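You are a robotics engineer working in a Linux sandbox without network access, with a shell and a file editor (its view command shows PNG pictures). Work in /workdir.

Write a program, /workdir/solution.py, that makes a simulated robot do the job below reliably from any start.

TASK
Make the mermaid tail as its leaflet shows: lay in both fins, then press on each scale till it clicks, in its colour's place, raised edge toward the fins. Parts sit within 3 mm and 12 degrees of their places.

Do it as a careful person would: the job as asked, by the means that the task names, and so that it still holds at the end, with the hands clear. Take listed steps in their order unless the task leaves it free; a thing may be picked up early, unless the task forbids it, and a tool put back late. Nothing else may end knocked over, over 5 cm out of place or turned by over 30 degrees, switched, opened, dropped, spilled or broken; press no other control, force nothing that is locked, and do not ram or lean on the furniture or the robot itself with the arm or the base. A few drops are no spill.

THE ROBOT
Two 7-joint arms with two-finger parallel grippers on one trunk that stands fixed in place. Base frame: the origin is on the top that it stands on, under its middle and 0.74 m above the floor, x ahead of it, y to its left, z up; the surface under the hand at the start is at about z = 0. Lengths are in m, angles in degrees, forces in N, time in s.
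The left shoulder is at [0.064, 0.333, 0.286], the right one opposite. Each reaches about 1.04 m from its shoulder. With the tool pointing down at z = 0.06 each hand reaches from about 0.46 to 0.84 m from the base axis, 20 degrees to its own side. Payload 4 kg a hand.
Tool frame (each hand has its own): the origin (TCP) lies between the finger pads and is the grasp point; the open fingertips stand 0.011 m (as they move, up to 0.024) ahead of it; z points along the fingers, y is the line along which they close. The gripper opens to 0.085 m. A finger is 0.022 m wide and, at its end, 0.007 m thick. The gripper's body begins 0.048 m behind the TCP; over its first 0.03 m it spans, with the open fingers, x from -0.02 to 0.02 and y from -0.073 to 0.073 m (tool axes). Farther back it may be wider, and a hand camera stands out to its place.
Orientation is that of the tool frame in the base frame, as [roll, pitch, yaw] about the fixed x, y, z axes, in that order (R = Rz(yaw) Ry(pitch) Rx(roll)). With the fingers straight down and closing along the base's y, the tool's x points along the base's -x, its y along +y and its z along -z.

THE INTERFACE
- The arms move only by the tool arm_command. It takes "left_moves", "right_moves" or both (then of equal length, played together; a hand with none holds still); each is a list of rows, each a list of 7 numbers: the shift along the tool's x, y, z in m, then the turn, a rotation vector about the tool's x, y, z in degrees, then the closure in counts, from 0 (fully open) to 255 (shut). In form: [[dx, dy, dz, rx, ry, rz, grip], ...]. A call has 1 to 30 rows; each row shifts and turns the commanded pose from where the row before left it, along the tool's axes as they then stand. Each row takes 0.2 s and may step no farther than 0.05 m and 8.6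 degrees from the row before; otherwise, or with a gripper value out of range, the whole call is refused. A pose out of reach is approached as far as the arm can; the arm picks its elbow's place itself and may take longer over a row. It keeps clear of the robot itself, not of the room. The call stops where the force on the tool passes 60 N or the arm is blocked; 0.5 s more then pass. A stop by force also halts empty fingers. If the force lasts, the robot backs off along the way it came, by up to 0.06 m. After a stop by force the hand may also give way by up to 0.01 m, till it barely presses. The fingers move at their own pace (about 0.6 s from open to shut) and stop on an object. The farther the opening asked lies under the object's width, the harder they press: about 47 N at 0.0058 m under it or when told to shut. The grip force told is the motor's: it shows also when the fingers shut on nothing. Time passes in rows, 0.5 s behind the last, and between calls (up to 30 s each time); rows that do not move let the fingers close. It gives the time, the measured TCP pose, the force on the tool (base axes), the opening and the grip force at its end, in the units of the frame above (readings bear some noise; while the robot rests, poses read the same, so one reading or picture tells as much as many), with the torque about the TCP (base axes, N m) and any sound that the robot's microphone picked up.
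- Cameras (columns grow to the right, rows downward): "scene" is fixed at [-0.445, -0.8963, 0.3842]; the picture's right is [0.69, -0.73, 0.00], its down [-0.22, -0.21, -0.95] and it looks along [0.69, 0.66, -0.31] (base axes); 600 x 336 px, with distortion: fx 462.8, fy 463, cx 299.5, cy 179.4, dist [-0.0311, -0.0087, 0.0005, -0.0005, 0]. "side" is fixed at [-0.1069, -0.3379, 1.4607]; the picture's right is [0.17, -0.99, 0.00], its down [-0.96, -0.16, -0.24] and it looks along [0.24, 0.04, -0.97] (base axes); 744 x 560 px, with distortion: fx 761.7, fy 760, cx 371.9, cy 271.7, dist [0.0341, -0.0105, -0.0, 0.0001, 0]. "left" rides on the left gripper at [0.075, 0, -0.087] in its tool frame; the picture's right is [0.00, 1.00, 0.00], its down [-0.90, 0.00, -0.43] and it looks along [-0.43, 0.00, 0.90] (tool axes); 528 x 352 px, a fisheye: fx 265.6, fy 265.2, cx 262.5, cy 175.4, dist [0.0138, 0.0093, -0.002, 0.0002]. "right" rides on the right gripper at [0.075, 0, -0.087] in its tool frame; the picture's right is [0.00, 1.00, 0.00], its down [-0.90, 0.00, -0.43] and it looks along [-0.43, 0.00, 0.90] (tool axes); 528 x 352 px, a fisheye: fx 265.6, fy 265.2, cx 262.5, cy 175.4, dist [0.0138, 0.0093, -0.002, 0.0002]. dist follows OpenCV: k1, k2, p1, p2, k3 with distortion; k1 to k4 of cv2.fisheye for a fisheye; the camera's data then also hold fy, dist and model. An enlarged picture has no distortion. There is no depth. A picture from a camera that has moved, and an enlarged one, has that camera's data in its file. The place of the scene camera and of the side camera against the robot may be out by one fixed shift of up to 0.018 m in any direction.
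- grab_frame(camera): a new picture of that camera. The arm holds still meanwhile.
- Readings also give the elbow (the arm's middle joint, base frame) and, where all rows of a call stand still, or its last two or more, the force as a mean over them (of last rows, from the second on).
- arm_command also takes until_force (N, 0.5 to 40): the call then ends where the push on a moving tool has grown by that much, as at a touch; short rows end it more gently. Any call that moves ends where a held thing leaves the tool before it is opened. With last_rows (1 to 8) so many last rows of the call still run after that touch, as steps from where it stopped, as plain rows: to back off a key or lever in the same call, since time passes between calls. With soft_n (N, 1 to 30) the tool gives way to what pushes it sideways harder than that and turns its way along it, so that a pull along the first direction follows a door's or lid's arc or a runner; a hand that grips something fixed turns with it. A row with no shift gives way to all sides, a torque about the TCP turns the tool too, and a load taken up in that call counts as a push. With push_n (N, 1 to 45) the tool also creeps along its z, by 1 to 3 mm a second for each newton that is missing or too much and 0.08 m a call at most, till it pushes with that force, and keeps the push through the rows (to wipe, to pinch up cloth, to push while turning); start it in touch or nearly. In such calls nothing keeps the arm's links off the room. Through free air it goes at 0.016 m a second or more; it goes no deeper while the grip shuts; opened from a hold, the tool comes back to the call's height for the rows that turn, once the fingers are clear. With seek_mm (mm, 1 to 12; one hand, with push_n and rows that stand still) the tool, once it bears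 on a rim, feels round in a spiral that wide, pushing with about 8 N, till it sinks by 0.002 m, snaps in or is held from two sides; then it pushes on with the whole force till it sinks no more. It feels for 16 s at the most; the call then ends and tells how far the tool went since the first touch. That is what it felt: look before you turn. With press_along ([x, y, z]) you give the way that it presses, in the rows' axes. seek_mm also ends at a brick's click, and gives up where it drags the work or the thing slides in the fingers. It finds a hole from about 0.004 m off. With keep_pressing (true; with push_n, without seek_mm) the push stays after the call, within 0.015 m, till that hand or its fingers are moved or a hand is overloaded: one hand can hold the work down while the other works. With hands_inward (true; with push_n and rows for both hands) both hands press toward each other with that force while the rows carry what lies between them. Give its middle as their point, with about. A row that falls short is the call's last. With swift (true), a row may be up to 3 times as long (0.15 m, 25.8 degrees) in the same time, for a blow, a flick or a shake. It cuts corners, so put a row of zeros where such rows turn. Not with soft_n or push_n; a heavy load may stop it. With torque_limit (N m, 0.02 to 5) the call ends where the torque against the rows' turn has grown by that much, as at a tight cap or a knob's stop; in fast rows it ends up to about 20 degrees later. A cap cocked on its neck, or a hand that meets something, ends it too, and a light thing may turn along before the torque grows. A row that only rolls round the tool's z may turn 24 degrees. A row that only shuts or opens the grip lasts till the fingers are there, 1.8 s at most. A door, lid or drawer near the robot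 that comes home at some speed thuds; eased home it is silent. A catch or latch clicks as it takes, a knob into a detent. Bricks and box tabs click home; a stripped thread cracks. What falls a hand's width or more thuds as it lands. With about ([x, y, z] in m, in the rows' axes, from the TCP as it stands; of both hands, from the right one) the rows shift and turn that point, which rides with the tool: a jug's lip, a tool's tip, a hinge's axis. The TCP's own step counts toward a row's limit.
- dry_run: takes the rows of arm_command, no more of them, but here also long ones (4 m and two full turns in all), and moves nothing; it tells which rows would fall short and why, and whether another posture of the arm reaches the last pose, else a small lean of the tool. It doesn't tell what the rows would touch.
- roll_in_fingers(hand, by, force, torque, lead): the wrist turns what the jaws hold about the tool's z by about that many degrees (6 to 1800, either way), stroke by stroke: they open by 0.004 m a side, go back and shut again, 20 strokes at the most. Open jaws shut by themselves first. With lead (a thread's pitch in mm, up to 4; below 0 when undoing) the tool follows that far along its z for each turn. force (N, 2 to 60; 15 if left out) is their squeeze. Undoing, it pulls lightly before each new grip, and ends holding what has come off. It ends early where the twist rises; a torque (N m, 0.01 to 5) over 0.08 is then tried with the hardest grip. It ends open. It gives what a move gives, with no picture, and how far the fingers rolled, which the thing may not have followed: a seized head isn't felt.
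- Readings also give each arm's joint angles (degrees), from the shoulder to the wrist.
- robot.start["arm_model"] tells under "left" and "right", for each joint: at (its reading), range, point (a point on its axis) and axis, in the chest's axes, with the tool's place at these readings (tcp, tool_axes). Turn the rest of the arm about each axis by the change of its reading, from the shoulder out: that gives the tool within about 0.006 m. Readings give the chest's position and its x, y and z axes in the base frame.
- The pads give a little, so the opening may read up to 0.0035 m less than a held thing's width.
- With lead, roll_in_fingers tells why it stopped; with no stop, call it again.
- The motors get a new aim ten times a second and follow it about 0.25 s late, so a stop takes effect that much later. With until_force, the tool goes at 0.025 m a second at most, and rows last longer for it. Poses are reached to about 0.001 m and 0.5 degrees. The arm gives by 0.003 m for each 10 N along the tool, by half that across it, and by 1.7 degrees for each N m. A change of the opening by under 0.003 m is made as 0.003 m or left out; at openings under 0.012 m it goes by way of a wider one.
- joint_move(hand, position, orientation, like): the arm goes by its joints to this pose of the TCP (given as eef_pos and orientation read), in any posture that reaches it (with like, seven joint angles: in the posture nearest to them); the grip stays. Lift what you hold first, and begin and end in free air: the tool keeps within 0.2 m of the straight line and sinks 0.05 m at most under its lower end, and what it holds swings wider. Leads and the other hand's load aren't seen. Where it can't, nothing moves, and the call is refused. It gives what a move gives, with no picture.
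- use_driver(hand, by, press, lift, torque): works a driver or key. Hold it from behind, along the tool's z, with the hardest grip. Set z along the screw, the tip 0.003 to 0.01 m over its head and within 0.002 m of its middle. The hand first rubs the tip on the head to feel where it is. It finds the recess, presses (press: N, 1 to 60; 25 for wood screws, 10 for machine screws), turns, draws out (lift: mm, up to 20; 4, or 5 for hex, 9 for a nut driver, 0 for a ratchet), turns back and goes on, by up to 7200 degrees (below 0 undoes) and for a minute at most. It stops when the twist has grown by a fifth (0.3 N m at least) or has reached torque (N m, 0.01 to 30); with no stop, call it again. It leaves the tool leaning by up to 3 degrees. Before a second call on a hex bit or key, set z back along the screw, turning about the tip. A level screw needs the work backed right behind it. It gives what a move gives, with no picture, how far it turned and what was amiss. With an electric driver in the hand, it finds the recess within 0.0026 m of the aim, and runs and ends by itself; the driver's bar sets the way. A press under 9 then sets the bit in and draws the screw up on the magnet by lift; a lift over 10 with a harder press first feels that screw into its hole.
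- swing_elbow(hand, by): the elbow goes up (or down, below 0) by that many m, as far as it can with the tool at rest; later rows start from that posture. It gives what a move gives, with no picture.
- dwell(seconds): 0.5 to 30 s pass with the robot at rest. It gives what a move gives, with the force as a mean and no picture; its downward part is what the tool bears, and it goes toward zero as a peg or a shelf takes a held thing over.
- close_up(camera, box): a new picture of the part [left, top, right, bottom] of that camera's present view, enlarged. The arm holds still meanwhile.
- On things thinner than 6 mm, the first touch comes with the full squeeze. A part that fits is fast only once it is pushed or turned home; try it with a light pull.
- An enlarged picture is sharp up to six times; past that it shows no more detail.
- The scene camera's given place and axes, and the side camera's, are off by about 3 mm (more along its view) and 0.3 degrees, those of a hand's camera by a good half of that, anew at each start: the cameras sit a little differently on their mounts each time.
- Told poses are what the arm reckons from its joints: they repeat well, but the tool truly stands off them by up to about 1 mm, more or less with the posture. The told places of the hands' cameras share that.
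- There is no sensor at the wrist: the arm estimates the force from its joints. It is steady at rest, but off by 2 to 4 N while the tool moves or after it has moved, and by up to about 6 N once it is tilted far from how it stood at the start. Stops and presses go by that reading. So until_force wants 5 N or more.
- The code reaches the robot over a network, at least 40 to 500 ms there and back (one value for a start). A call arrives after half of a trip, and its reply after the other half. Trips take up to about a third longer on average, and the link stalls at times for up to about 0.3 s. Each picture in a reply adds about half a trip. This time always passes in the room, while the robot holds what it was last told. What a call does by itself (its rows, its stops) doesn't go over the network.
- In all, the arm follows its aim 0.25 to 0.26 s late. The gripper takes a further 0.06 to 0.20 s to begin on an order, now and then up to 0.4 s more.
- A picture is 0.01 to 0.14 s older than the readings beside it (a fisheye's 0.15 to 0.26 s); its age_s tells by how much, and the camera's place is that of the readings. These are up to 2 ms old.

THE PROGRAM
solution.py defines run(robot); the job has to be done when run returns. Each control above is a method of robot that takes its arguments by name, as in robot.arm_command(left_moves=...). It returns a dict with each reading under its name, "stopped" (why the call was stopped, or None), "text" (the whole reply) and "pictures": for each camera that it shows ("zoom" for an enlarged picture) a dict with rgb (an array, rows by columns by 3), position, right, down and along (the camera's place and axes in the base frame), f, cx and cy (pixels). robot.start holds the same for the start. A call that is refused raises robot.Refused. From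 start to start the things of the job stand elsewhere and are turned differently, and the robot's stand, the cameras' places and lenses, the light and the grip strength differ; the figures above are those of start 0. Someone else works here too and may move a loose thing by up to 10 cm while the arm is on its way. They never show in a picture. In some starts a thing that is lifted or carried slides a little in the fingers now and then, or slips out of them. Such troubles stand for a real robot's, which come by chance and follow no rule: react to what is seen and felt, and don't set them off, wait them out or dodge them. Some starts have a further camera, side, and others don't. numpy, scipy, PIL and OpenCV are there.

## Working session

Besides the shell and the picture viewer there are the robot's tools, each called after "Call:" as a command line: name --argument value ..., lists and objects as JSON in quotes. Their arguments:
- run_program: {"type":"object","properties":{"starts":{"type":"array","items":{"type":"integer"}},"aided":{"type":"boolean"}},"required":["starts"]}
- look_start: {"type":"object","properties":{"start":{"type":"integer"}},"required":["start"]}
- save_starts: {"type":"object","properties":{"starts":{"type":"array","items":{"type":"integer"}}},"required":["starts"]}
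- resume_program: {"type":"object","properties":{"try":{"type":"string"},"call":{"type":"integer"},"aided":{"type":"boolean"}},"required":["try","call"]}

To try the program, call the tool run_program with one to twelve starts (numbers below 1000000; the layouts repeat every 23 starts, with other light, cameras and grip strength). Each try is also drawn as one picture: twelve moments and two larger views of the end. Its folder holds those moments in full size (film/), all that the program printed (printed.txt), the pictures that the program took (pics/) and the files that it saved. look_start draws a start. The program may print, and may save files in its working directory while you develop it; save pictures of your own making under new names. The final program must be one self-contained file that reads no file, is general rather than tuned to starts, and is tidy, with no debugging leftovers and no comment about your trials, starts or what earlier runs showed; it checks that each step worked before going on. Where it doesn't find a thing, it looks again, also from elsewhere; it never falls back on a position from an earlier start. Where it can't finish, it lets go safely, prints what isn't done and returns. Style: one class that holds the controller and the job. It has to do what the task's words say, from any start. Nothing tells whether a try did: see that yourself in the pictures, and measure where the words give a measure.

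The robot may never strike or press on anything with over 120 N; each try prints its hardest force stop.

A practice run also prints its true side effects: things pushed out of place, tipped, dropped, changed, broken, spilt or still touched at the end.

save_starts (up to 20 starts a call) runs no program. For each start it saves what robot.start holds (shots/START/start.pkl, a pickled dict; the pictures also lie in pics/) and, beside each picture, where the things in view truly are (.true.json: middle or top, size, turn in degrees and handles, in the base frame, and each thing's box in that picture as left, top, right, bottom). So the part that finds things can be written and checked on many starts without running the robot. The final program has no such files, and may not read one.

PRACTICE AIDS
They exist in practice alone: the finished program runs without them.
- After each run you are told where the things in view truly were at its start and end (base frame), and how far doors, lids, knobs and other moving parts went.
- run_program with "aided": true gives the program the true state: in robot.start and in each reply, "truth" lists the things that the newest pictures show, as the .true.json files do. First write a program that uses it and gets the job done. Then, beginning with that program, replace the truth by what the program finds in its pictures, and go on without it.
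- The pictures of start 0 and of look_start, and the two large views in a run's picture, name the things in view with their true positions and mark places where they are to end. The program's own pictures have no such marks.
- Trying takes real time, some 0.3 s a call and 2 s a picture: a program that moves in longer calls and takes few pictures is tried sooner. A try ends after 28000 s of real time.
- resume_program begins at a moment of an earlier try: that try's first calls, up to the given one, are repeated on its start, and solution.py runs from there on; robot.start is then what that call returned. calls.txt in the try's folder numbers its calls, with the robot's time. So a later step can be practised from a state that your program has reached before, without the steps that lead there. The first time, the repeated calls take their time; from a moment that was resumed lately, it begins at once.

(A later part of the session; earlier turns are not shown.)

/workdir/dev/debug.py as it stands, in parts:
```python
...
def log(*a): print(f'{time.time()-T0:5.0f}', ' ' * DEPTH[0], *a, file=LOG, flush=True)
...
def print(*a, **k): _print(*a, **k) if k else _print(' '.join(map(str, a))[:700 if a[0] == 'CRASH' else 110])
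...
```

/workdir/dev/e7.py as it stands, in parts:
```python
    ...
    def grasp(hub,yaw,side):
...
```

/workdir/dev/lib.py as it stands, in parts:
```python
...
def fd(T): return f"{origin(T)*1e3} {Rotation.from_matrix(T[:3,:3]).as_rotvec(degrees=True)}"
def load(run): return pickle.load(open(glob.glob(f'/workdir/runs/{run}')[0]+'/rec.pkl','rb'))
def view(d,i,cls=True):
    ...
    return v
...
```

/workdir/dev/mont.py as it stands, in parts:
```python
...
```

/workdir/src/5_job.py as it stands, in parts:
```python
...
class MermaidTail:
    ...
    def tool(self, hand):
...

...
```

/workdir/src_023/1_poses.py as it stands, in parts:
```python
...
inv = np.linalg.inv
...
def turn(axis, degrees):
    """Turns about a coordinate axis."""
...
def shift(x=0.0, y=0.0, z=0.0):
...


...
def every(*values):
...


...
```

View /workdir/dev/m.png

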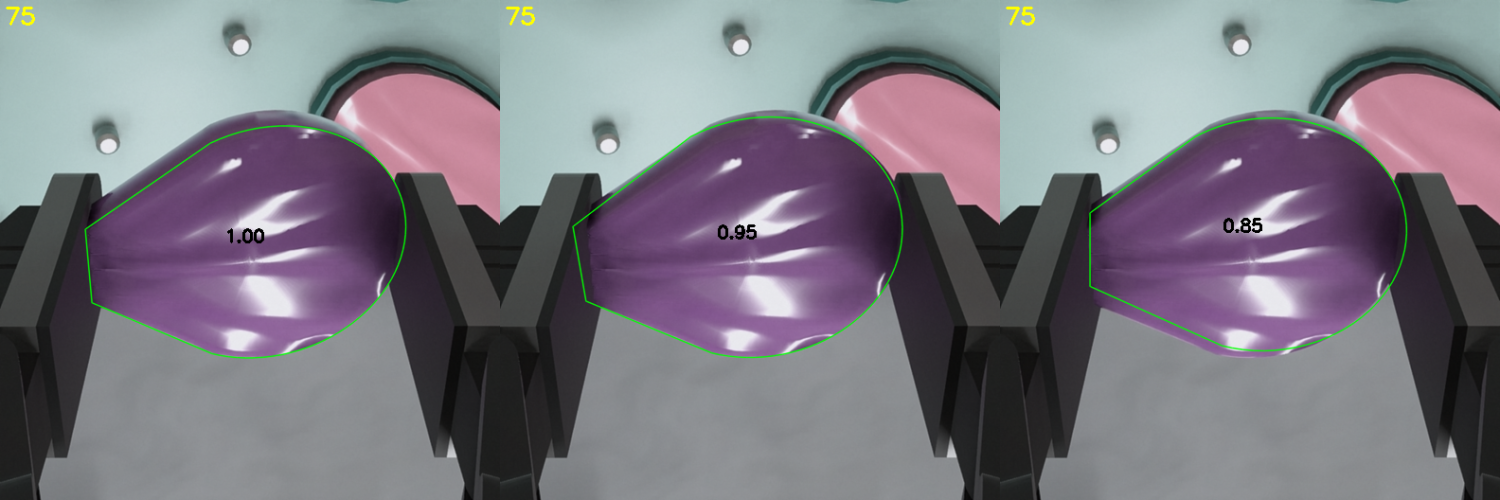

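```bash
cd /workdir && cat > dev/c6.py <<'E'
exec(open('/workdir/dev/lib.py').read())
import re
n=0
for folder in sorted(glob.glob('/workdir/runs/023_start*')+glob.glob('/workdir/runs/020_start*')):
    try: d=pickle.load(open(folder+'/rec.pkl','rb'))
    except Exception as e: continue
    L=open(folder+'/log.txt').read().split('\n')
    for k,l in enumerate(L):
        m=re.search(r' hold (\d+) ',l)
        if not m: continue
        i=int(m[1]); r=d['views'][i]
        if not r['held'] or r['radius']>0.5: continue
        held=r['held']; kind=held.part.kind
        if kind=='fin': continue
        v=view(d,i); n+=1
        if kind == "white": v.likely["pale"] = np.maximum(v.likely["pale"], v.likely["white"] + 0.7 * v.likely["table"])
        exp=v.tool@inv(held.grasp)
        lengthwise = abs(held.grasp[0, 1]) > 0.99
        tight = [0.1, 1e-6, 1e-6] if lengthwise else [0.05, 0.1, 0.05]
        R=[0.004, 0.003, 0.002, 0.001, 0.001]
        P,S=judge(kind,exp[None],[v],R,[0.003]*3+tight)
        y,z=every([0,-6,6],[0,0.002])
        P2,S2=judge(kind,exp@shift(z=z)@turn('y',y),[v],R,[0.003]*3+[0.1,0.1,0.1])
        if S[0]<0.93 or S2[0]-S[0]>0.04:
            nxt=[x for x in L[k+1:k+14] if 'lower' in x or 'lies' in x][:4]
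            print(folder[-11:],i,kind,lengthwise,f'{S[0]:.2f}',fd(inv(exp)@P[0]),f'| {S2[0]:.2f}',fd(inv(exp)@P2[0]),'|',' '.join(x.split('err')[0][6:].strip() for x in nxt)[:90])
print(n)
E
time python3 dev/c6.py 2>&1 | cut -c1-250
```

```text
/020_start0 134 pink True 0.93 [ 0.97  0.   -0.29] [0.72 0.   0.  ] | 1.00 [ 1.09  0.01 -0.34] [ 0.45  1.17 -0.65] | lower 1.1 lies [-0.4  0.5  0. ] [ 0.  -0.  -0.5]
/020_start0 147 white True 0.94 [ 1.2  -0.94 -0.7 ] [1.31 0.   0.  ] | 0.98 [ 1.24 -1.2  -1.27] [ 0.54  1.21 -0.31] | lower 1.7 lies [-0.8  0.6  0. ] [-0.  -0.   0.9] lower 1.0
/020_start0 169 pink True 0.88 [ 1.11 -0.54  0.12] [1.13 0.   0.  ] | 1.00 [ 1.13 -0.92 -0.64] [ 0.33  2.21 -0.67] | lower 1.9 lies [-0.2  0.4  0. ] [ 0.  -0.   0.5] lower 1.6
/020_start0 175 purple True 0.89 [ 1.1  -1.09 -1.34] [1.26 0.   0.  ] | 0.98 [ 1.3  -0.86 -1.21] [ 0.78  1.66 -1.09] | lower 1.6 lies [-0.9  0.5  0. ] [ 0.  -0.  -0.8] lower 1.6
/020_start0 192 white True 0.93 [ 1.18 -0.75 -1.13] [1.04 0.   0.  ] | 1.00 [ 1.21 -1.14 -1.88] [ 0.05  1.53 -0.11] | lower 2.1 lies [-0.6  0.   0. ] [ 0.  -0.   1.4] lower 1.4
/020_start0 198 pink True 0.94 [ 1.1  -0.17 -0.12] [0.9 0.  0. ] | 0.99 [ 1.15 -0.33 -0.43] [ 0.67  1.25 -0.46] | lower 1.4 lies [-0.4  0.2  0. ] [ 0.  -0.   0.4] lower -0.1 lies [ 0.4 -0.2  0. ] [ 0.  -0
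/020_start0 249 purple True 0.90 [ 1.06 -0.93 -0.4 ] [0.62 0.   0.  ] | 0.95 [ 1.12 -1.05 -0.57] [ 0.51  1.11 -0.68] | lower 1.5 lies [-0.   0.3  0. ] [ 0.  -0.  -0.3]
020_start10 70 purple True 0.91 [ 0.46 -0.86 -0.62] [0.29 0.   0.  ] | 0.99 [ 0.57 -1.27 -1.27] [-0.35  2.25 -1.72] | lower 1.3 lies [-0.2 -0.1  0. ] [ 0.  -0.  -0.9] lower 2.1
020_start10 88 white True 0.89 [ 0.28 -0.68 -0.35] [ 0.96  0.   -0.  ] | 0.99 [ 0.52 -0.92 -0.89] [-0.07  1.97 -1.35] | lower 1.2 lies [-0.2  0.2  0. ] [ 0. -0. -1.] lower 1.7
020_start10 94 pink True 0.89 [ 0.2  -1.15 -1.15] [0.38 0.   0.  ] | 1.00 [ 0.5  -0.91 -1.05] [-0.27  1.81 -0.92] | lower 1.7 lies [0.2 0.  0. ] [-0.  -0.   0.7] lower 1.4
020_start10 100 white True 0.85 [ 0.42 -0.82 -0.25] [ 0.99  0.   -0.  ] | 0.89 [ 0.51 -1.17 -0.69] [ 0.37  1.4  -1.74] | lower 1.4 lies [-0.1  0.   0. ] [-0.  -0.  -0.7] lower 0.8
020_start10 106 purple True 0.92 [ 0.05 -1.   -0.56] [0.44 0.   0.  ] | 0.97 [ 0.26 -1.41 -1.11] [ 0.07  2.46 -1.67] | lower 0.8 lies [0.1 0.3 0. ] [-0. -0.  0.] lower 1.4
020_start10 118 pink True 0.90 [-0.09 -0.08 -0.65] [3.46 0.   0.  ] | 0.98 [-0.05 -0.85 -1.97] [ 2.1   2.27 -1.02] | lower 2.3 lies [-0.4 -0.3  0. ] [-0. -0.  1.] lower 0.3 lies [ 0.3 -0.   0. ] [-0. -0. -1.
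020_start10 129 purple True 0.90 [-0.31 -3.09 -2.66] [0.01 0.   0.  ] | 0.92 [-0.29 -3.2  -2.93] [-0.48  0.1   0.63] | lower 3.6 lower 3.8 lower 5.4 lower 3.4
020_start10 135 pink True 0.96 [ 0.3  -1.12 -0.74] [-0.31  0.   -0.  ] | 1.00 [ 0.39 -1.26 -0.95] [-0.49  1.08 -1.34] | lower 1.2 lies [-0.1  0.2  0. ] [-0. -0. -1.] lower 0.9 lies [ 1.3 -0.1  0. ] [ 0. -0. -0.
020_start10 146 white True 0.91 [ 0.45 -0.44 -1.02] [0.46 0.   0.  ] | 1.00 [ 0.49 -0.76 -1.66] [-0.44  1.75 -0.57] | lower 1.7 lies [-0.1 -0.1  0. ] [-0.  -0.   0.5] lower 1.2
020_start10 152 pink True 0.85 [-0.97  0.26  0.2 ] [-1.17 -0.   -0.  ] | 0.97 [-0.09 -1.61 -1.66] [-0.7   2.95 -1.35] | lower 1.2 lies [-0.2 -0.2  0. ] [-0.  -0.  -0.3] lower -0.2 lies [ 0.6 -0.1  0. ] [ 0.  -0
020_start10 168 pink False 0.76 [ 2.81 -0.41  2.74] [-3.79 -0.3  -2.85] | 1.00 [-1.82 -0.95  0.08] [0.94 0.52 0.91] | lower -0.9 lies [2.7 4.7 0. ] [ 0.  -0.   4.5] lower 1.2 lies [0.8 0.4 0. ] [-0.  -0.   0.
020_start10 174 pink True 0.93 [-0.09  1.29 -0.64] [-0.68  0.   -0.  ] | 0.99 [ 0.07  1.18 -0.55] [-0.56  1.46  1.32] | lower 1.2 lies [0.8 0.4 0. ] [-0.  -0.   0.3]
020_start11 65 purple True 0.89 [ 0.5   0.32 -0.29] [-0.73  0.   -0.  ] | 0.99 [ 0.59  0.94 -1.27] [0.36 2.04 0.64] | lower 1.0 lies [-0.2  0.2  0. ] [ 0.  -0.   0.4] lower 1.7
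020_start11 71 white True 0.93 [ 0.21 -0.71 -0.31] [1.59 0.   0.  ] | 0.98 [ 0.3  -0.9  -0.63] [ 1.1   0.87 -0.38] | lower 1.7 lies [-0.4 -0.3  0. ] [ 0.  -0.   0.4] lower 1.4
020_start11 77 white True 0.94 [ 0.17 -1.46 -1.15] [-0.07  0.    0.  ] | 0.98 [ 0.18 -1.6  -1.31] [-0.37  0.92  0.24] | lower 1.4 lies [-0.6  0.1  0. ] [ 0.  -0.   0.8] lower 1.3
020_start11 83 white True 0.93 [ 0.19 -0.94 -1.17] [0.51 0.   0.  ] | 0.99 [ 0.22 -0.86 -1.08] [ 0.53  1.26 -0.43] | lower 1.3 lies [-0.2  0.1  0. ] [-0.  -0.   0.8]
020_start11 95 pink True 0.83 [-1.68  0.74  2.65] [0.63 0.   0.  ] | 1.00 [-0.13 -0.47  1.37] [-0.27  5.73  0.02] | lower 2.4 lies [-0.6  0.2  0. ] [-0.  -0.   0.5] lower 1.4
020_start11 107 purple True 0.88 [ 0.16  0.01 -0.28] [1.16 0.   0.  ] | 0.97 [ 0.36 -0.69 -1.24] [ 0.28  2.01 -0.26] | lower 1.5 lies [-0.2  0.4  0. ] [-0.  -0.   0.5] lower 1.4
020_start11 125 purple True 0.89 [ 0.09 -1.28 -1.22] [0.83 0.   0.  ] | 0.99 [ 0.34 -0.95 -0.94] [ 0.57  1.1  -0.83] | lower 1.3 lies [-0.6 -0.1  0. ] [-0.  -0.  -0.7] lower -0.1 lies [ 0.2 -0.1  0. ] [-0.  -0
020_start11 159 purple True 0.93 [ 0.26 -0.48 -0.75] [ 0.11  0.   -0.  ] | 0.97 [ 0.42 -0.62 -0.82] [ 0.34  1.69 -2.13] | lower 1.2 lies [-0.   0.2  0. ] [-0. -0. -0.] lower -1.0 lies [ 3.   0.6 -0. ] [ 0.  -0.  
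020_start11 170 pink True 0.96 [ 0.2  -1.21 -0.26] [ 0.2  0.  -0. ] | 1.00 [ 0.3  -1.25 -0.27] [ 0.33  0.86 -1.12] | lower 1.2 lies [-0.2  0.4  0. ] [-0.  -0.  -0.5] lower 0.4 lies [0.8 0.2 0. ] [-0.  -0.   
020_start11 187 pink True 0.69 [-0.51 -1.44  0.15] [0.91 0.   0.  ] | 0.99 [-0.04 -0.84  0.51] [ 0.27  4.28 -0.6 ] | lower 1.0 lies [ 0.3 -0.3  0. ] [-0.  -0.   0.4] lower 0.4 lies [ 0.3  0.1 -0. ] [-0.  -0.
020_start11 192 purple False 0.09 [-1.16  0.14  0.04] [ 0.24  0.64 -0.23] | 0.27 [-0.53  2.34 -1.79] [-5.57  5.07 -3.11] | lower 0.4 lies [ 0.3  0.1 -0. ] [-0.  -0.  -0.1] lower 1.4 lies [ 0.3 -0.2  0. ] [-0. -0. 
020_start11 198 purple True 0.93 [ 0.37  1.05 -0.47] [-0.76  0.   -0.  ] | 1.00 [ 0.48  1.32 -0.9 ] [-0.13  1.77  0.53] | lower 1.4 lies [ 0.3 -0.2  0. ] [-0. -0.  0.]
020_start12 79 purple True 0.90 [ 0.2  -0.4   0.06] [1.54 0.   0.  ] | 0.98 [ 0.37 -1.06 -1.21] [-0.31  2.25 -0.83] | lower 1.4 lies [ 0.1 -0.3  0. ] [-0.  -0.  -0.6] lower 1.2
020_start12 85 white True 0.86 [-0.03 -1.26 -1.02] [1.05 0.   0.  ] | 0.95 [ 0.26 -0.85 -0.68] [ 0.65  1.83 -0.59] | lower 1.2 lies [0.3 0.1 0. ] [-0.  -0.   0.2] lower 1.6
020_start12 103 pink True 0.89 [ 0.1  -0.24 -0.56] [0.54 0.   0.  ] | 0.96 [ 0.24 -0.12 -0.4 ] [ 0.62  1.15 -0.95] | lower 1.5 lies [-0.2  0.5  0. ] [ 0.  -0.   0.1]
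020_start12 118 white True 0.90 [ 0.38 -0.14 -0.04] [1.33 0.   0.  ] | 0.95 [ 0.44 -0.45 -0.72] [ 0.38  1.53 -0.82] | lower 1.4 lies [-0.8  0.1  0. ] [-0.  -0.   0.8] lower 1.2
020_start12 130 pink True 0.91 [-0.   -0.74 -0.1 ] [0.93 0.   0.  ] | 0.97 [ 0.19 -0.89 -0.39] [ 0.42  1.37 -0.38] | lower 1.4 lies [-0.3  0.2  0. ] [-0.  -0.   0.1] lower 1.3
020_start12 136 pink True 0.92 [ 0.06 -0.39 -0.04] [1.1 0.  0. ] | 0.93 [ 0.1  -0.65 -0.5 ] [ 0.53  0.96 -0.24] | lower 1.3 lies [-0.1  0.4  0. ] [-0.  -0.   0.1] lower 1.1
020_start12 142 purple True 0.91 [-0.17 -1.92 -1.63] [ 1.02 -0.   -0.  ] | 0.93 [-0.21 -1.74 -1.25] [ 1.68 -0.06 -0.39] | lower 1.1 lies [-0.1 -0.1  0. ] [-0.  -0.  -1.1] lower 1.1
020_start12 171 purple True 0.90 [ 0.08 -0.62 -0.94] [0.2 0.  0. ] | 0.97 [ 0.15 -0.89 -1.38] [-0.78  2.1   0.54] | lower 1.5 lies [0.2 0.  0. ] [-0.  -0.  -0.5] lower 3.8 lower 1.1
020_start13 74 purple True 0.96 [ 0.28 -0.37 -0.97] [0.62 0.   0.  ] | 1.00 [ 0.36 -0.59 -1.38] [ 0.05  1.26 -0.02] | lower 1.3 lies [ 0.  -0.4  0. ] [-0.  -0.   0.6]
020_start13 101 white True 0.94 [ 0.16 -1.51 -0.77] [0.17 0.   0.  ] | 1.00 [ 0.22 -1.39 -0.62] [0.08 1.27 0.04] | lower 1.3 lies [-0.4  0.5  0. ] [-0.  -0.   0.4] lower 0.8
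020_start13 130 pink True 0.84 [-0.23 -0.47 -0.05] [0.13 0.   0.  ] | 1.00 [ 0.19 -1.05 -0.67] [-0.08  1.52 -0.48] | lower 1.2 lies [-0.1  0.4  0. ] [-0.  -0.   0.3]
020_start13 157 purple True 0.89 [-0.37 -1.68 -1.47] [1.87 0.   0.  ] | 0.97 [ 0.18 -1.36 -1.71] [-0.44  2.58 -0.1 ] | lower 4.0 lower 3.5 lower 4.5 lower 4.6
020_start13 163 pink True 0.85 [-0.26  2.11 -1.1 ] [-0.24  0.   -0.  ] | 1.00 [ 0.31  1.53 -0.91] [0.02 1.39 0.95] | lower 1.3 lies [0.4 0.6 0. ] [-0.  -0.   0.3]
020_start13 198 white True 0.90 [ 0.04 -0.89 -1.23] [-0.22  0.    0.  ] | 0.96 [ 0.18 -1.34 -1.88] [-0.89  1.26 -0.27] | lower 1.3 lies [-0.  -0.6  0. ] [-0.  -0.   0.8] lower -0.8 lies [ 0.6 -0.9  0. ] [ 0.  -0
020_start13 209 pink True 0.75 [-0.73  0.79  0.22] [ 0.09 -0.   -0.  ] | 0.97 [ 0.24 -0.97 -1.25] [-0.    1.61 -1.13] | lower 0.9 lies [ 0.8 -0.2  0. ] [-0.  -0.  -0.4] lower 1.2
020_start13 237 pink True 0.76 [-0.29 -0.79  0.04] [0.08 0.   0.  ] | 0.96 [-0.04 -0.88  0.22] [ 0.89  0.46 -0.46] | lower 0.9 lies [-0.2  0.5  0. ] [-0.  -0.  -0.3]
020_start13 298 purple True 0.90 [ 0.06 -0.33 -0.58] [0.77 0.   0.  ] | 0.96 [ 0.16 -0.74 -1.21] [ 0.12  2.23 -1.77] | lower 1.1 lies [ 0.7 -0.7  0. ] [-0.  -0.  -0.2]
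020_start14 83 purple True 0.88 [ 0.81 -0.93 -1.12] [0.83 0.   0.  ] | 0.98 [ 0.98 -1.06 -1.5 ] [-0.08  1.42 -0.72] | lower 1.2 lies [ 0.1 -0.5  0. ] [-0.  -0.  -0.3] lower 63.1
020_start14 89 white True 0.22 [-0.95  0.63 -0.42] [ 0.13 -0.   -0.  ] | 0.31 [ 2.1  -0.67  1.43] [ 3.14 -8.82 -0.24] | lower 63.1 lower 1.4 lies [ 0.3 -0.2  0. ] [-0.  -0.  -0.4]
020_start14 97 white True 0.88 [ 0.67 -0.4  -1.38] [0.46 0.   0.  ] | 0.93 [ 0.79 -0.64 -1.68] [0.08 1.02 0.43] | lower 1.4 lies [ 0.3 -0.2  0. ] [-0.  -0.  -0.4] lower 1.3
020_start14 103 white True 0.95 [ 0.78 -0.95 -0.98] [0.76 0.   0.  ] | 0.99 [ 0.86 -1.18 -1.4 ] [ 0.14  1.52 -0.21] | lower 1.3 lies [-0.1 -0.3  0. ] [-0.  -0.   0.8] lower -0.2 lies [ 1.2  0.2 -0. ] [-0.  -0
020_start14 114 white True 0.93 [ 0.89 -0.89 -1.95] [0.16 0.   0.  ] | 0.99 [ 0.86 -0.73 -1.74] [0.25 1.11 0.13] | lower 1.6 lies [-0.2 -0.2  0. ] [-0.  -0.   0.3] lower 1.3
020_start14 120 pink True 0.93 [ 0.63 -0.29 -0.59] [0.4 0.  0. ] | 0.97 [ 0.72 -0.42 -0.83] [ 0.01  0.99 -0.47] | lower 1.3 lies [0.1 0.  0. ] [-0.  -0.   0.4] lower 1.0
020_start14 126 white True 0.81 [-0.69  0.26  1.37] [ 0.99 -0.    0.  ] | 0.94 [ 0.21 -1.77 -0.88] [ 0.02  2.52 -0.23] | lower 1.0 lies [-0.4  0.1  0. ] [-0.  -0.   0.6] lower 6.0
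020_start14 132 purple True 0.92 [ 0.68 -0.84 -0.6 ] [0.35 0.   0.  ] | 1.00 [ 0.72 -1.45 -1.59] [-0.87  1.45  0.6 ] | lower 6.0 lower 1.6 lies [-0.4 -0.6  0. ] [-0.  -0.   0.7]
020_start14 146 pink True 0.77 [0.38 1.16 0.83] [-0.93 -0.    0.  ] | 1.00 [ 0.66 -0.63 -0.79] [0.19 0.14 0.43] | lower 1.3 lies [-0.2  0.1  0. ] [-0.  -0.  -0.1] lower 1.8
020_start14 152 pink True 0.92 [ 0.65 -0.49 -1.19] [-0.04  0.    0.  ] | 0.98 [ 0.76 -0.44 -1.06] [ 0.34  1.03 -0.74] | lower 1.8 lies [-0.6 -0.   0. ] [-0.  -0.   0.5] lower 1.1
020_start14 164 pink True 0.83 [ 0.18 -0.15  1.43] [0.76 0.   0.  ] | 0.98 [ 0.12 -1.81  0.31] [-0.    1.5  -0.71] | lower 0.7 lies [-0.9  0.6  0. ] [-0.  -0.   0.2] lower 0.4 lies [-0.9  0.9 -0. ] [-0.  -0.
020_start14 175 white True 0.86 [ 0.72 -0.56 -0.23] [1.29 0.   0.  ] | 1.00 [ 0.76 -1.33 -1.64] [-0.39  2.52 -0.96] | lower 1.3 lies [-0.2 -0.3  0. ] [-0.  -0.   0.2] lower 1.1
020_start14 181 pink True 0.73 [-0.82  0.82 -0.01] [ 0.01 -0.   -0.  ] | 0.94 [ 0.15 -0.94 -1.57] [-0.07  1.93 -1.33] | lower 1.1 lies [0.1 0.  0. ] [-0.  -0.   0.4] lower 1.3
020_start14 204 pink True 0.91 [0.64 0.24 0.05] [0.94 0.   0.  ] | 0.99 [ 0.64 -0.18 -0.8 ] [-0.03  1.71 -0.62] | lower 2.5 lies [-0.1 -0.   0. ] [-0.  -0.  -0.1] lower 0.1 lies [0.1 0.3 0. ] [ 0.  -0.   
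020_start14 215 purple True 0.90 [ 0.11 -0.52  1.03] [1.53 0.   0.  ] | 0.99 [ 0.13 -0.91  0.39] [ 0.86  1.44 -0.42] | lower 0.7 lies [ 0.2 -0.   0. ] [-0.  -0.   0.2]
020_start18 69 white True 0.88 [ 0.36 -0.79 -0.62] [1.57 0.   0.  ] | 0.96 [ 0.5  -1.13 -1.34] [ 0.39  2.05 -0.83] | lower 1.5 lies [ 0.5 -0.2  0. ] [-0.  -0.  -0.1] lower 1.5
020_start18 75 white True 0.94 [ 0.52 -1.08 -1.23] [0.61 0.   0.  ] | 0.99 [ 0.58 -1.01 -1.16] [ 0.61  0.8  -0.03] | lower 1.5 lies [-0.  -0.7  0. ] [ 0.  -0.   0.7] lower 1.6
020_start18 81 white True 0.86 [-0.36  0.68 -0.91] [-1.67  0.   -0.  ] | 0.98 [ 0.03  0.05 -0.1 ] [-1.48  2.94  0.67] | lower 1.6 lies [-0.4  0.7  0. ] [-0.  -0.   0.1] lower 1.4
020_start18 99 purple True 0.87 [ 0.49 -0.16 -0.34] [0.86 0.   0.  ] | 0.86 [1.49 2.3  1.76] [ 0.48 -2.76  2.44] | lower 1.6 lies [-0.8 -0.5  0. ] [-0.  -0.  -0.7] lower 1.3
020_start18 105 pink True 0.81 [-0.28  1.33  0.44] [-0.85 -0.   -0.  ] | 0.92 [-0.58  1.47  0.94] [ 0.58 -1.51  0.31] | lower 1.3 lies [-0.4  0.4  0. ] [-0.  -0.  -0.1] lower 1.3
020_start18 111 pink True 0.91 [-0.07  0.34 -0.41] [0.62 0.   0.  ] | 0.95 [-0.05  0.29 -0.48] [ 0.45 -0.06  0.99] | lower 1.3 lies [-0.4  0.1  0. ] [-0.  -0.   0.2] lower 1.1
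020_start18 123 pink True 0.48 [-0.14  1.64  3.35] [0.47 0.   0.  ] | 0.98 [ 0.18 -1.6   1.35] [-0.02  4.52 -1.05] | lower 2.4 lies [-0.1  0.2  0. ] [-0.  -0.  -5.7] lower 1.9
020_start18 139 pink True 0.90 [ 0.62 -0.31 -0.07] [ 0.72 -0.   -0.  ] | 0.90 [ 0.64 -0.52 -0.29] [ 0.41  0.71 -1.18] | lower 1.2 lies [-0.3 -0.2  0. ] [-0.  -0.   0.2] lower 0.6 lies [-0.2  0.1 -0. ] [-0.  -0.
020_start18 150 purple True 0.84 [ 0.25 -1.29 -0.49] [0.88 0.   0.  ] | 1.00 [ 0.43 -1.51 -0.68] [ 0.61  1.85 -2.66] | lower 1.3 lies [ 0.3 -0.5  0. ] [-0.  -0.  -0.5] lower 1.8
020_start18 167 pink True 0.84 [ 0.39 -0.38  0.86] [1.88 0.   0.  ] | 0.95 [ 0.37 -1.12 -0.5 ] [ 0.48  2.36 -0.83] | lower 1.8 lies [ 0.3 -0.3  0. ] [-0.  -0.   0.3] lower 1.3
020_start20 104 white True 0.91 [0.42 0.17 0.11] [-0.51 -0.    0.  ] | 0.87 [ 0.46  0.4  -0.07] [-0.4   0.55  1.47] | lower 1.4 lies [-0.7  0.2  0. ] [-0.  -0.  -0.3] lower 1.6
020_start20 116 pink True 0.89 [ 0.32  0.47 -0.14] [-1.19  0.   -0.  ] | 0.98 [ 0.34  0.93 -1.01] [-0.07  1.65  1.12] | lower 1.4 lies [-0.3 -0.2  0. ] [ 0.  -0.   0.1] lower 1.1
020_start20 122 pink True 0.89 [ 0.07  0.96 -1.25] [-0.46  0.   -0.  ] | 0.96 [ 0.3   0.59 -0.9 ] [-0.2   1.68  0.4 ] | lower 1.1 lies [-0.  -0.3  0. ] [-0.  -0.   0.7] lower 1.4
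020_start20 135 pink True 0.92 [0.15 0.65 0.33] [-0.98  0.   -0.  ] | 0.94 [ 0.15  0.94 -0.03] [-0.66  0.58  0.67] | lower 1.6 lies [-0.5 -0.4  0. ] [ 0.  -0.   0.1] lower 0.1 lies [ 0.3 -0.1 -0. ] [ 0.  -0.
020_start20 152 pink True 0.83 [-0.12  0.11  0.91] [-0.67  0.   -0.  ] | 0.99 [0.01 1.07 0.27] [-0.14  1.63  1.2 ] | lower 1.4 lies [-0.2 -0.4  0. ] [-0.  -0.   0.5] lower 1.4
020_start20 191 purple True 0.96 [0.11 0.77 0.04] [-0.61  0.   -0.  ] | 1.00 [ 0.16  1.45 -0.44] [-0.13  0.93  1.34] | lower 0.8 lies [ 0.1 -0.2  0. ] [ 0.  -0.   0.5]
/020_start6 135 pink True 0.90 [ 0.31 -0.87 -0.59] [ 0.05  0.   -0.  ] | 0.96 [ 0.34 -0.57 -0.22] [ 0.52  0.5  -1.19] | lower 1.5 lies [-0.2  0.4  0. ] [-0.  -0.  -0.6] lower 1.5
/020_start6 158 white True 0.92 [ 0.7  -0.8  -1.05] [0.2 0.  0. ] | 0.99 [ 0.8  -1.01 -1.67] [-0.94  2.19 -0.75] | lower 1.4 lies [ 0.2 -0.1  0. ] [-0.  -0.  -0.6] lower 1.7
/020_start6 164 pink True 0.83 [ 0.38 -1.08  0.08] [0.57 0.   0.  ] | 0.89 [ 0.22 -1.75 -1.21] [ 0.33  3.18 -1.5 ] | lower 1.7 lies [-0.1  0.5  0. ] [-0.  -0.   0.5] lower -0.1 lies [-0.3  0.3 -0. ] [-0.  -0
/020_start6 181 pink True 0.92 [ 0.44 -1.53 -0.88] [-0.2  0.  -0. ] | 0.92 [ 0.27 -0.84 -0.29] [-0.12  0.79 -0.34] | lower 1.4 lies [ 0.3 -0.3  0. ] [-0.  -0.   0.3] lower 0.6 lies [1.2 0.2 0. ] [ 0. -0. -0.
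< truncated lines 84-157 >
....23] [-0.67  0.   -0.  ] | 0.99 [0.07 0.63 0.07] [0.09 4.9  0.62] | lower 5.2 lower 4.7 lower 4.9 lower 5.3
023_start16 284 purple True 0.87 [-0.04 -0.59  0.98] [ 0.11  0.   -0.  ] | 0.99 [ 0.91  0.68 -0.61] [0.97 5.45 0.3 ] | lower -0.8 lies [-0.7 -0.9  0. ] [ 0.  -0.  -0.3]
023_start16 301 purple True 0.67 [-0.75  0.24 -0.46] [-2.51 -0.   -0.  ] | 1.00 [ 0.35 -1.05 -0.54] [ 0.88  0.77 -0.83] | lower 1.7 lies [ 0.3 -0.3 -0. ] [-0. -0. -1.]
023_start17 91 white True 0.92 [ 0.24  0.2  -0.97] [0.41 0.   0.  ] | 0.98 [ 0.47 -0.19 -1.56] [-0.04  1.7  -0.38] | lower 1.3 lies [ 0.2 -0.7  0. ] [ 0.  -0.   0.4] lower 1.4
023_start17 103 white True 0.88 [ 0.17 -0.16  0.54] [0.59 0.   0.  ] | 0.97 [ 0.21 -1.01 -0.14] [-0.04  1.17 -0.9 ] | lower 2.4 lies [-0.3 -0.7  0. ] [ 0.  -0.  -0.4] lower 1.0
023_start17 115 white True 0.84 [-0.52 -1.77 -0.34] [0.34 0.   0.  ] | 0.97 [ 0.22 -0.54  0.17] [ 0.18  1.79 -1.68] | lower 1.2 lies [-0.4  0.8  0. ] [-0. -0. -0.] lower 1.4
023_start17 121 purple True 0.94 [ 0.13  0.03 -1.3 ] [-0.02  0.    0.  ] | 0.99 [ 0.47 -0.68 -2.42] [-0.9   1.71 -0.1 ] | lower 1.4 lies [-0.5  0.1  0. ] [-0.  -0.   0.3] lower 2.6
023_start17 133 pink True 0.72 [-1.06 -0.17  1.19] [-0.9  0.   0. ] | 0.83 [-1.    0.74  2.47] [-0.17  1.53  1.89] | lower 2.8 lower 3.1 lies [-0.1  0.1  0. ] [-0.  -0.  20.2] lower 1.1
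023_start17 139 pink True 0.86 [-0.63  4.76  2.38] [-4.24 -0.   -0.  ] | 0.88 [0.87 4.69 2.45] [-4.28  1.5   2.05] | lower 1.1 lies [0. 1. 0.] [-0.  -0.   1.4] lower 0.9
023_start17 145 purple True 0.93 [-0.22 -1.69 -0.94] [0.7 0.  0. ] | 0.97 [-0.09 -1.7  -0.99] [0.51 0.7  0.35] | lower 0.9 lies [0.2 0.2 0. ] [-0.  -0.  -0.2] lower 1.6
023_start17 194 purple True 0.78 [-0.81 -0.    1.19] [-0.2  0.   0. ] | 0.99 [-0.01 -0.44  0.9 ] [ 0.05  4.97 -0.75] | lower 0.7 lies [0.4 0.1 0. ] [-0.  -0.  -0.2] lower 3.9 lower 1.3
023_start17 200 pink True 0.81 [-0.87 -0.47  0.42] [-0.37  0.    0.  ] | 0.93 [-0.32 -1.12  0.33] [-0.2   1.05  0.25] | lower 3.9 lower 1.3 lies [ 0.2 -0.5  0. ] [-0. -0. -2.] lower 1.6
023_start17 225 purple True 0.76 [-1.73  1.49  3.01] [-0.02  0.    0.  ] | 0.96 [ 0.1  -0.68  1.66] [ 0.68  4.57 -0.21] | lower 0.4 lies [0.4 0.6 0. ] [-0.  -0.   0.3]
023_start19 81 purple True 0.88 [ 0.54 -0.82 -1.29] [1.24 0.   0.  ] | 0.98 [ 0.78 -0.82 -1.45] [ 0.59  1.45 -1.  ] | lower 1.4 lies [-0.  -0.3  0. ] [ 0.  -0.  -0.4] lower 1.6
023_start19 105 pink True 0.79 [-1.25  0.31  2.19] [0.68 0.   0.  ] | 1.00 [ 0.27 -0.84  0.97] [-0.08  5.96  0.03] | lower 0.6 lies [-0.4 -0.2  0. ] [ 0.  -0.   0.4] lower 1.5
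023_start19 111 white True 0.87 [ 0.54 -1.32 -1.1 ] [-0.14 -0.   -0.  ] | 0.87 [ 0.55 -1.06 -0.77] [ 0.22 -0.18 -0.04] | lower 1.5 lies [-0.8  0.2  0. ] [ 0.  -0.   0.4] lower 1.3
023_start19 129 pink True 0.87 [-0.34  0.26  0.49] [-0.3 -0.  -0. ] | 1.00 [ 0.41 -1.14 -0.79] [ 0.08  1.69 -0.95] | lower 1.0 lies [-0.1  0.3  0. ] [ 0.  -0.  -0.3] lower 1.3
023_start19 135 purple True 0.77 [ 1.83 -0.68  0.34] [-2.04 -0.   -0.  ] | 0.96 [ 0.79 -1.36  0.1 ] [-0.53 -3.29 -0.54] | lower 1.3 lies [-0.9  0.2  0. ] [ 0.  -0.   1.6] lower 1.4
023_start19 141 pink True 0.91 [ 0.19 -0.94  0.11] [0.32 0.   0.  ] | 1.00 [ 0.28 -1.18 -0.07] [ 0.2   1.25 -1.4 ] | lower 1.4 lies [-0.1 -0.1  0. ] [-0.  -0.  -0.2] lower 0.1 lies [-0.3 -0.   0. ] [-0.  -0.
023_start19 164 purple True 0.90 [ 0.41 -0.59 -0.71] [0.5 0.  0. ] | 0.98 [ 0.62 -0.85 -1.16] [-0.04  1.85 -0.12] | lower 3.4 lower 1.2 lies [0.8 0.  0. ] [-0.  -0.  -0.6]
023_start19 198 purple True 0.92 [ 0.52 -0.68  0.48] [1.52 0.   0.  ] | 0.96 [ 0.5  -1.47 -0.5 ] [ 0.67  1.56 -0.58] | lower 1.4 lies [ 0.2  0.3 -0. ] [-0.   0.   0.3]
/023_start2 75 white True 0.94 [ 0.39 -0.66 -1.35] [1.95 0.   0.  ] | 1.00 [ 0.04 -0.99 -1.81] [ 1.9  -1.81  1.23] | lower 2.2 lies [-0.3  0.1  0. ] [ 0. -0. -0.]
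/023_start2 119 pink True 0.95 [ 0.19 -0.78 -0.61] [0.63 0.   0.  ] | 1.00 [ 0.36 -0.92 -0.91] [0.04 1.28 0.03] | lower 1.3 lies [-0.4  0.1  0. ] [-0.  -0.  -0.1] lower 1.4
/023_start2 137 pink True 0.00 [ 0.53 -0.76 -0.11] [0.3 0.  0. ] | 0.70 [0.06 0.29 0.52] [0.09 0.63 0.51] | lower 0.3 lies [  0.5 -10.6   0. ] [-0.  -0.   0.5] lower 0.3 lies [0.4 0.4 0. ] [ 0.  -0.
/023_start2 155 white True 0.95 [-0.01  0.61 -1.28] [-0.37  0.    0.  ] | 1.00 [ 0.07  0.68 -1.35] [-0.36  0.76  1.2 ] | lower 1.1 lies [0.  0.8 0. ] [-0.  -0.   0.3] lower 0.8
/023_start2 161 pink True 0.84 [-0.36  0.91  0.23] [-0.1  0.  -0. ] | 0.90 [-0.24  1.38  0.1 ] [-0.14  0.97  1.22] | lower 0.8 lies [ 0.3 -0.5  0. ] [ 0.  -0.   0.9] lower 2.2
/023_start2 168 purple True 0.86 [-0.27 -0.35 -0.54] [-1.29  0.   -0.  ] | 1.00 [-0.09 -0.33 -0.96] [ 1.5   5.88 -0.74] | lower 2.2 lies [0.1 0.8 0. ] [ 0.  -0.  -0.3] lower -0.2 lies [ 0.5 -0.5  0. ] [-0. -0.  1
/023_start2 201 purple True 0.96 [-0.05  0.13 -0.95] [-0.86  0.   -0.  ] | 1.00 [ 0.19  0.36 -1.38] [-0.28  2.49  1.02] | lower 1.5 lies [0.2 0.1 0. ] [ 0.  -0.   0.1]
023_start21 83 white True 0.77 [-0.61 -2.07  0.57] [ 1.02  0.   -0.  ] | 0.96 [ 0.66 -0.86  0.69] [ 0.13  1.77 -3.41] | lower 3.2 lower 5.5 lower 5.1 lower 1.5
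023_start21 107 white True 0.94 [-0.08  0.39  0.16] [-1.67  0.   -0.  ] | 1.00 [-0.04  0.54 -0.32] [-0.84  1.67  0.23] | lower 1.4 lies [0. 0. 0.] [ 0.  -0.   0.4] lower 1.5
023_start21 113 purple True 0.91 [ 0.47 -0.71 -1.02] [0.74 0.   0.  ] | 0.95 [ 0.57 -0.83 -1.19] [0.6  0.23 0.7 ] | lower 1.5 lies [-0.4  0.3  0. ] [ 0.  -0.   0.7] lower 1.3
023_start21 131 purple True 0.71 [-0.25  0.8   0.92] [-1.13  0.   -0.  ] | 0.99 [0.14 1.21 0.11] [0.1  6.38 1.13] | lower 0.8 lies [-0.2 -0.2  0. ] [ 0.  -0.   0.8] lower 3.0 lower 3.0
023_start21 137 pink True 0.62 [-2.7   0.58  1.95] [-2.01  0.   -0.  ] | 1.00 [-0.17  1.11  1.07] [0.18 4.12 0.53] | lower 3.0 lower 3.0 lies [ 1.4 -2.   4.8] [10.7  8.4  1.1] lower 2.4
023_start21 143 pink True 0.77 [0.35 0.5  0.09] [ 0.4 -0.  -0. ] | 0.97 [ 0.35 -1.08 -0.98] [ 0.15 -1.27 -0.61] | lower 2.4 lies [-0.5  0.2  0. ] [ 0.  -0.   0.7] lower -0.1 lies [ 0.2 -0.5  0. ] [-0.  -0
023_start21 154 white True 0.94 [ 0.78 -1.13 -1.05] [-1.07 -0.   -0.  ] | 1.00 [ 0.71 -0.89 -0.64] [-0.52 -1.3  -0.62] | lower 0.7 lies [-0.5 -0.3  0. ] [ 0.  -0.   0.4] lower 1.1
023_start21 172 pink True 0.66 [ 0.84 -0.06  1.13] [-0.3  0.   0. ] | 0.70 [0.41 0.08 1.04] [ 0.84  1.04 -1.47] | lower -1.5 lies [ 0.1 -1.1  0. ] [ 0. -0.  0.]
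023_start22 75 purple True 0.89 [ 0.87 -0.82  0.61] [1.05 0.   0.  ] | 0.99 [ 0.94 -1.31 -0.29] [-0.23  1.98 -0.35] | lower 1.3 lies [ 0.6 -0.4  0. ] [ 0.  -0.  -0.5] lower 1.0
023_start22 87 white True 0.88 [1.28 0.28 0.52] [0.56 0.   0.  ] | 0.97 [ 0.98 -0.81 -0.21] [ 0.51  0.77 -0.83] | lower 1.6 lies [-0.3  0.5  0. ] [ 0. -0.  0.] lower 1.5
023_start22 93 white True 0.92 [ 0.76 -0.17 -0.79] [0.22 0.   0.  ] | 0.99 [ 1.07 -0.36 -1.  ] [ 0.36  2.84 -0.53] | lower 1.5 lies [0.2 0.3 0. ] [-0.  -0.   0.4] lower 4.2 lower 3.0
023_start22 105 white True 0.88 [ 0.51 -1.19 -0.41] [-0.06  0.    0.  ] | 0.90 [ 0.67 -0.73 -0.33] [-0.1   0.73 -0.99] | lower 1.3 lies [-0.9  0.1  0. ] [-0.  -0.   0.7] lower 1.2
023_start22 112 purple True 0.92 [ 0.86 -0.95 -0.6 ] [0.04 0.   0.  ] | 0.98 [ 1.23 -1.34 -1.01] [ 0.17  2.14 -1.18] | lower 1.2 lies [0.4 0.3 0. ] [-0.  -0.  -0.8] lower 1.4
023_start22 118 pink True 0.80 [ 0.51 -1.07 -0.41] [0.44 0.   0.  ] | 1.00 [ 0.86 -0.85 -0.34] [-0.34  2.    0.24] | lower 1.4 lies [0.5 0.3 0. ] [-0.  -0.  -0.4] lower 1.4
023_start22 136 pink True 0.87 [0.79 0.05 0.19] [0.64 0.   0.  ] | 1.00 [ 0.83 -0.32 -0.42] [-0.12  2.17  0.09] | lower 1.9 lies [ 0.1 -0.1  0. ] [-0. -0.  0.] lower -0.4
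023_start22 147 white True 0.81 [ 0.91 -0.47  0.73] [1.33 0.   0.  ] | 1.00 [ 0.93 -1.29 -0.76] [-0.51  2.91 -0.47] | lower 1.5 lies [0.1 0.4 0. ] [-0.  -0.   0.8] lower 1.1
023_start22 153 pink True 0.92 [ 0.97 -0.3   0.57] [0.88 0.   0.  ] | 0.98 [ 0.96 -0.57  0.09] [ 0.28  0.9  -0.33] | lower 1.1 lies [-0.1  0.4  0. ] [-0.  -0.   0.2] lower 2.1
023_start22 177 pink True 0.79 [0.79 0.81 1.47] [2.03 0.   0.  ] | 0.96 [0.82 0.29 0.4 ] [ 0.79  2.17 -0.27] | lower 1.4 lies [0.2 0.3 0. ] [-0.  -0.   0.5] lower 1.7
/023_start3 65 purple True 0.91 [ 0.81 -0.97 -1.18] [0.26 0.   0.  ] | 0.97 [ 0.84 -1.08 -1.38] [-0.12  0.45  0.29] | lower 1.0 lies [-0.3 -0.4  0. ] [-0.  -0.   0.8] lower 1.6
/023_start3 71 white True 0.92 [ 0.69 -0.54 -1.68] [-0.16  0.    0.  ] | 0.95 [ 0.73 -0.58 -1.69] [-0.16  0.82  0.3 ] | lower 1.6 lies [ 0.1 -0.   0. ] [ 0.  -0.   0.7] lower 1.3
/023_start3 83 white True 0.92 [ 0.73 -0.62 -1.74] [0.04 0.   0.  ] | 0.93 [ 0.83 -0.64 -1.61] [0.13 1.81 0.22] | lower 1.5 lies [-0.3  0.3  0. ] [ 0.  -0.   0.4] lower 1.0
/023_start3 89 pink True 0.91 [ 0.31 -0.71 -0.59] [0.03 0.   0.  ] | 1.00 [ 0.64 -0.85 -0.84] [-0.43  1.59 -0.72] | lower 1.0 lies [-0.3  0.2  0. ] [-0.  -0.  -0.4] lower 1.8
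/023_start3 95 white True 0.90 [ 0.55 -0.52 -0.24] [ 1.02  0.   -0.  ] | 0.95 [ 0.53 -0.31 -0.07] [ 0.97  0.66 -0.97] | lower 1.8 lies [-0.7  0.4  0. ] [-0.  -0.   0.2] lower 2.0
/023_start3 101 purple True 0.89 [ 0.76 -0.81 -1.3 ] [1.52 0.   0.  ] | 0.99 [ 0.85 -1.27 -2.28] [0.15 1.41 0.28] | lower 2.0 lies [-0.5  0.3  0. ] [-0.  -0.  -0.4] lower 1.4
/023_start3 113 pink True 0.82 [ 0.03  0.58 -0.15] [-1.34 -0.    0.  ] | 1.00 [ 0.71 -0.92 -1.29] [-0.05  1.   -0.37] | lower 1.4 lies [-0.1 -0.2  0. ] [-0.  -0.   0.3] lower 1.4
/023_start3 119 purple True 0.91 [ 0.5  -1.82 -1.12] [-0.07  0.   -0.  ] | 0.96 [ 0.62 -2.35 -1.49] [-0.55  0.85 -2.29] | lower 1.4 lies [-0.8 -0.1  0. ] [-0.  -0.  -1.2] lower 1.1
/023_start3 131 white True 0.88 [-0.27  0.8  -0.19] [ 0.08  0.   -0.  ] | 0.93 [-0.29  0.64 -0.16] [-0.07  0.32  0.61] | lower 1.2 lies [0.4 0.3 0. ] [-0.  -0.   0.7] lower 1.5
/023_start3 138 pink True 0.71 [-0.37  0.54 -0.19] [ 0.41 -0.   -0.  ] | 0.89 [ 0.37 -1.45 -2.43] [ 1.61  4.98 -2.23] | lower 1.5 lies [-0.4  0.2  0. ] [-0.  -0.   0.5] lower -0.2 lies [ 0.1 -0.7  0. ] [ 0.  -0
/023_start3 149 purple True 0.93 [ 0.48 -0.69 -0.97] [0.7 0.  0. ] | 0.99 [ 0.67 -0.94 -1.53] [-0.36  2.06 -0.15] | lower 1.6 lies [ 0.6 -0.   0. ] [-0.  -0.  -0.9] lower 1.0
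/023_start3 161 pink True 0.77 [0.21 0.36 1.79] [2.16 0.   0.  ] | 0.96 [ 0.4  -0.84 -0.28] [-0.13  3.2  -1.14] | lower 1.6 lies [ 0.1 -0.3  0. ] [-0.  -0.  -0.3] lower 0.2
/023_start5 61 white True 0.95 [0.38 0.67 0.32] [1.02 0.   0.  ] | 1.00 [ 0.63  0.04 -0.7 ] [-0.15  2.05 -0.69] | lower 0.8 lies [ 0.1  0.2 -0. ] [ 0.  -0.  -0.5] lower 0.2 lies [-0.3  0.1  0. ] [ 0.  -0.
/023_start5 83 purple True 0.92 [ 0.81 -0.97 -0.35] [0.7 0.  0. ] | 0.99 [ 1.05 -1.32 -0.83] [ 0.32  2.38 -2.02] | lower 1.4 lies [-0.4  0.3  0. ] [ 0.  -0.   0.1] lower 0.9
/023_start5 95 white True 0.95 [-0.39  0.35  0.21] [-0.97  0.   -0.  ] | 1.00 [-0.27  0.59 -0.22] [-0.41  2.28 -0.41] | lower 0.5 lies [ 0.3 -0.2  0. ] [ 0.  -0.   0.1] lower 1.2
/023_start5 101 white True 0.90 [ 0.81 -0.1  -1.16] [0.24 0.   0.  ] | 0.97 [ 0.99 -0.28 -1.42] [-0.21  2.52 -0.28] | lower 1.2 lies [-0.5  0.9  3.1] [ 2.1 -1.1  0.9] lower 0.7
/023_start5 119 purple True 0.93 [ 0.7  -0.69 -0.34] [0.75 0.   0.  ] | 0.98 [ 0.77 -0.96 -0.88] [-0.12  0.27  1.45] | lower 0.9 lies [-0.8  0.8  0. ] [ 0.  -0.   0.4] lower 1.6
/023_start5 149 white True 0.92 [-0.47  0.47 -0.25] [-0.01  0.   -0.  ] | 0.99 [-0.36  0.67 -0.6 ] [0.51 2.2  0.3 ] | lower 0.8 lies [0.4 0.3 0. ] [-0.  -0.   0.1] lower 0.6
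/023_start5 167 pink True 0.96 [ 0.74 -0.32 -0.24] [ 0.25  0.   -0.  ] | 1.00 [ 0.87 -0.17  0.07] [ 0.72  1.11 -1.55] | lower 1.1 lies [-0.5  0.4  0. ] [ 0.  -0.  -0.4]
/023_start7 88 white True 0.86 [-0.19 -0.17 -0.07] [1.29 0.   0.  ] | 0.99 [-0.07 -0.72 -1.09] [-0.03  2.29 -0.58] | lower 1.6 lies [-0.1 -0.8  0. ] [ 0.  -0.   0.9] lower 1.4
/023_start7 106 white True 0.90 [-0.54  0.73  0.33] [-0.92  0.   -0.  ] | 0.94 [-0.55  0.72  0.31] [-1.25  1.79  0.31] | lower 1.2 lies [0.2 0.1 0. ] [ 0.  -0.   0.4] lower 1.5
/023_start7 136 pink True 0.94 [ 0.54  0.2  -0.36] [-1.16  0.   -0.  ] | 1.00 [ 0.68  0.53 -0.99] [-0.28  1.87  1.08] | lower 1.7 lies [0.3 0.2 0. ] [ 0.  -0.  -0.1] lower 2.0
/023_start7 160 purple True 0.84 [ 0.76  0.44 -0.22] [ 0.48  0.   -0.  ] | 0.99 [ 0.64  1.04 -1.02] [1.11 2.2  1.04] | lower 1.6 lies [0.6 0.7 0. ] [ 0.  -0.   0.3]
/023_start7 183 pink False 0.66 [-0.22 -0.06 -0.37] [-1.5   0.56  0.62] | 0.66 [-0.55  0.01 -0.27] [-2.    0.77  0.86] | lower 8.9 lies [-9.6 -4.9  0. ] [ 0.  -0.  -1.1] lower 1.2 lies [ 1.1 -0.3  0. ] [ 0.  -0.
/023_start7 190 pink True 0.90 [-0.54 -0.22 -0.99] [0.4 0.  0. ] | 0.99 [-0.28 -0.21 -1.17] [-0.15  2.39 -1.03] | lower 1.2 lies [ 1.1 -0.3  0. ] [ 0.  -0.  -0.7]
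/023_start7 206 purple True 0.79 [0.34 1.98 0.95] [-3.22 -0.    0.  ] | 0.97 [ 1.03 -0.3   0.32] [ 1.08  0.24 -1.02] | lower 3.1 lower 2.4 lies [ 0.3  0.2 -0. ] [-0.  -0.   0.2]
/023_start8 75 purple True 0.52 [ 0.35 -2.16 -0.02] [-2.69  0.    0.  ] | 1.00 [ 0.01 -0.57  1.91] [-0.24  8.81 -0.21] | lower 2.0 lies [1.3 3.5 4.2] [-31.4  11.4   2.7]
/023_start8 156 purple True 0.88 [ 0.15 -0.08  0.15] [1.69 0.   0.  ] | 0.99 [ 0.33 -0.49 -0.68] [ 0.44  2.27 -0.98] | lower 1.4 lies [ 0.1 -0.1 -0. ] [-0.  -0.   0.7] lower 1.6
/023_start8 162 white True 0.91 [ 0.17 -0.87 -0.97] [1.57 0.   0.  ] | 0.99 [ 0.39 -1.06 -1.5 ] [ 0.42  1.97 -0.43] | lower 1.6 lies [0.1 0.  0. ] [-0.  -0.   1.1] lower 1.3
/023_start8 174 white True 0.91 [ 0.16 -0.43 -1.36] [0.19 0.   0.  ] | 0.95 [ 0.43 -0.7  -1.66] [ 0.22  1.92 -0.65] | lower 1.6 lies [-0.5  0.1  0. ] [-0.  -0.   0.7] lower 1.2
/023_start8 180 pink True 0.95 [ 0.18  0.83 -0.73] [-0.03  0.    0.  ] | 1.00 [ 0.32  0.84 -0.76] [0.04 1.01 1.33] | lower 1.2 lies [-0.2  0.2  0. ] [ 0.  -0.   0.6] lower 1.5
/023_start8 186 white True 0.86 [ 0.43 -0.14 -0.24] [ 0.06 -0.    0.  ] | 0.90 [0.61 0.05 0.15] [ 0.71  0.07 -0.49] | lower 1.5 lies [-0.3 -0.   0. ] [-0.  -0.   0.8] lower 1.1
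/023_start8 192 purple True 0.58 [-0.64 -0.69  1.32] [1.4 0.  0. ] | 0.98 [ 0.31 -1.47  0.02] [-0.26  6.79 -0.61] | lower 1.1 lies [0.1 0.3 0. ] [-0.  -0.  -0.4] lower 1.0
/023_start8 204 pink True 0.90 [-0.85  0.84  0.86] [-0.39  0.    0.  ] | 0.99 [ 0.09 -0.56 -0.31] [ 0.4   3.04 -1.01] | lower 0.9 lies [-0.2 -0.   0. ] [-0.  -0.  -0.2] lower 1.3
/023_start8 240 purple True 0.92 [ 0.07 -0.27 -0.85] [0.08 0.   0.  ] | 0.96 [ 0.21 -0.58 -1.47] [-0.86  1.51 -0.01] | lower 1.3 lies [ 0.2 -0.1  0. ] [ 0.  -0.  -0.1] lower -0.2 lies [0.  0.1 0. ] [ 0. -0. -1
/023_start8 251 pink True 0.81 [-0.33  0.67 -0.01] [0.33 0.   0.  ] | 0.97 [ 0.15  0.06 -0.56] [ 0.45  1.7  -1.21] | lower 1.4 lies [ 0.6 -0.3  0. ] [ 0.  -0.   0.3] lower -0.2
/023_start8 262 pink True 0.80 [-1.27  0.72  2.34] [0.53 0.   0.  ] | 0.88 [-1.04  0.95  2.42] [-0.22  1.13  0.91] | lower 0.5 lies [ 0.5 -0.4  0. ] [ 0. -0.  0.]
/023_start8 279 purple True 0.73 [-0.68  0.55  0.39] [-2.8 -0.  -0. ] | 0.98 [ 0.59 -1.45 -0.19] [ 0.46  1.53 -0.77] | lower 2.0 lies [0.3 0.3 0. ] [ 0.  -0.   0.6]
533
real	1m54.630s
user	1m46.067s
sys	0m3.234s
```

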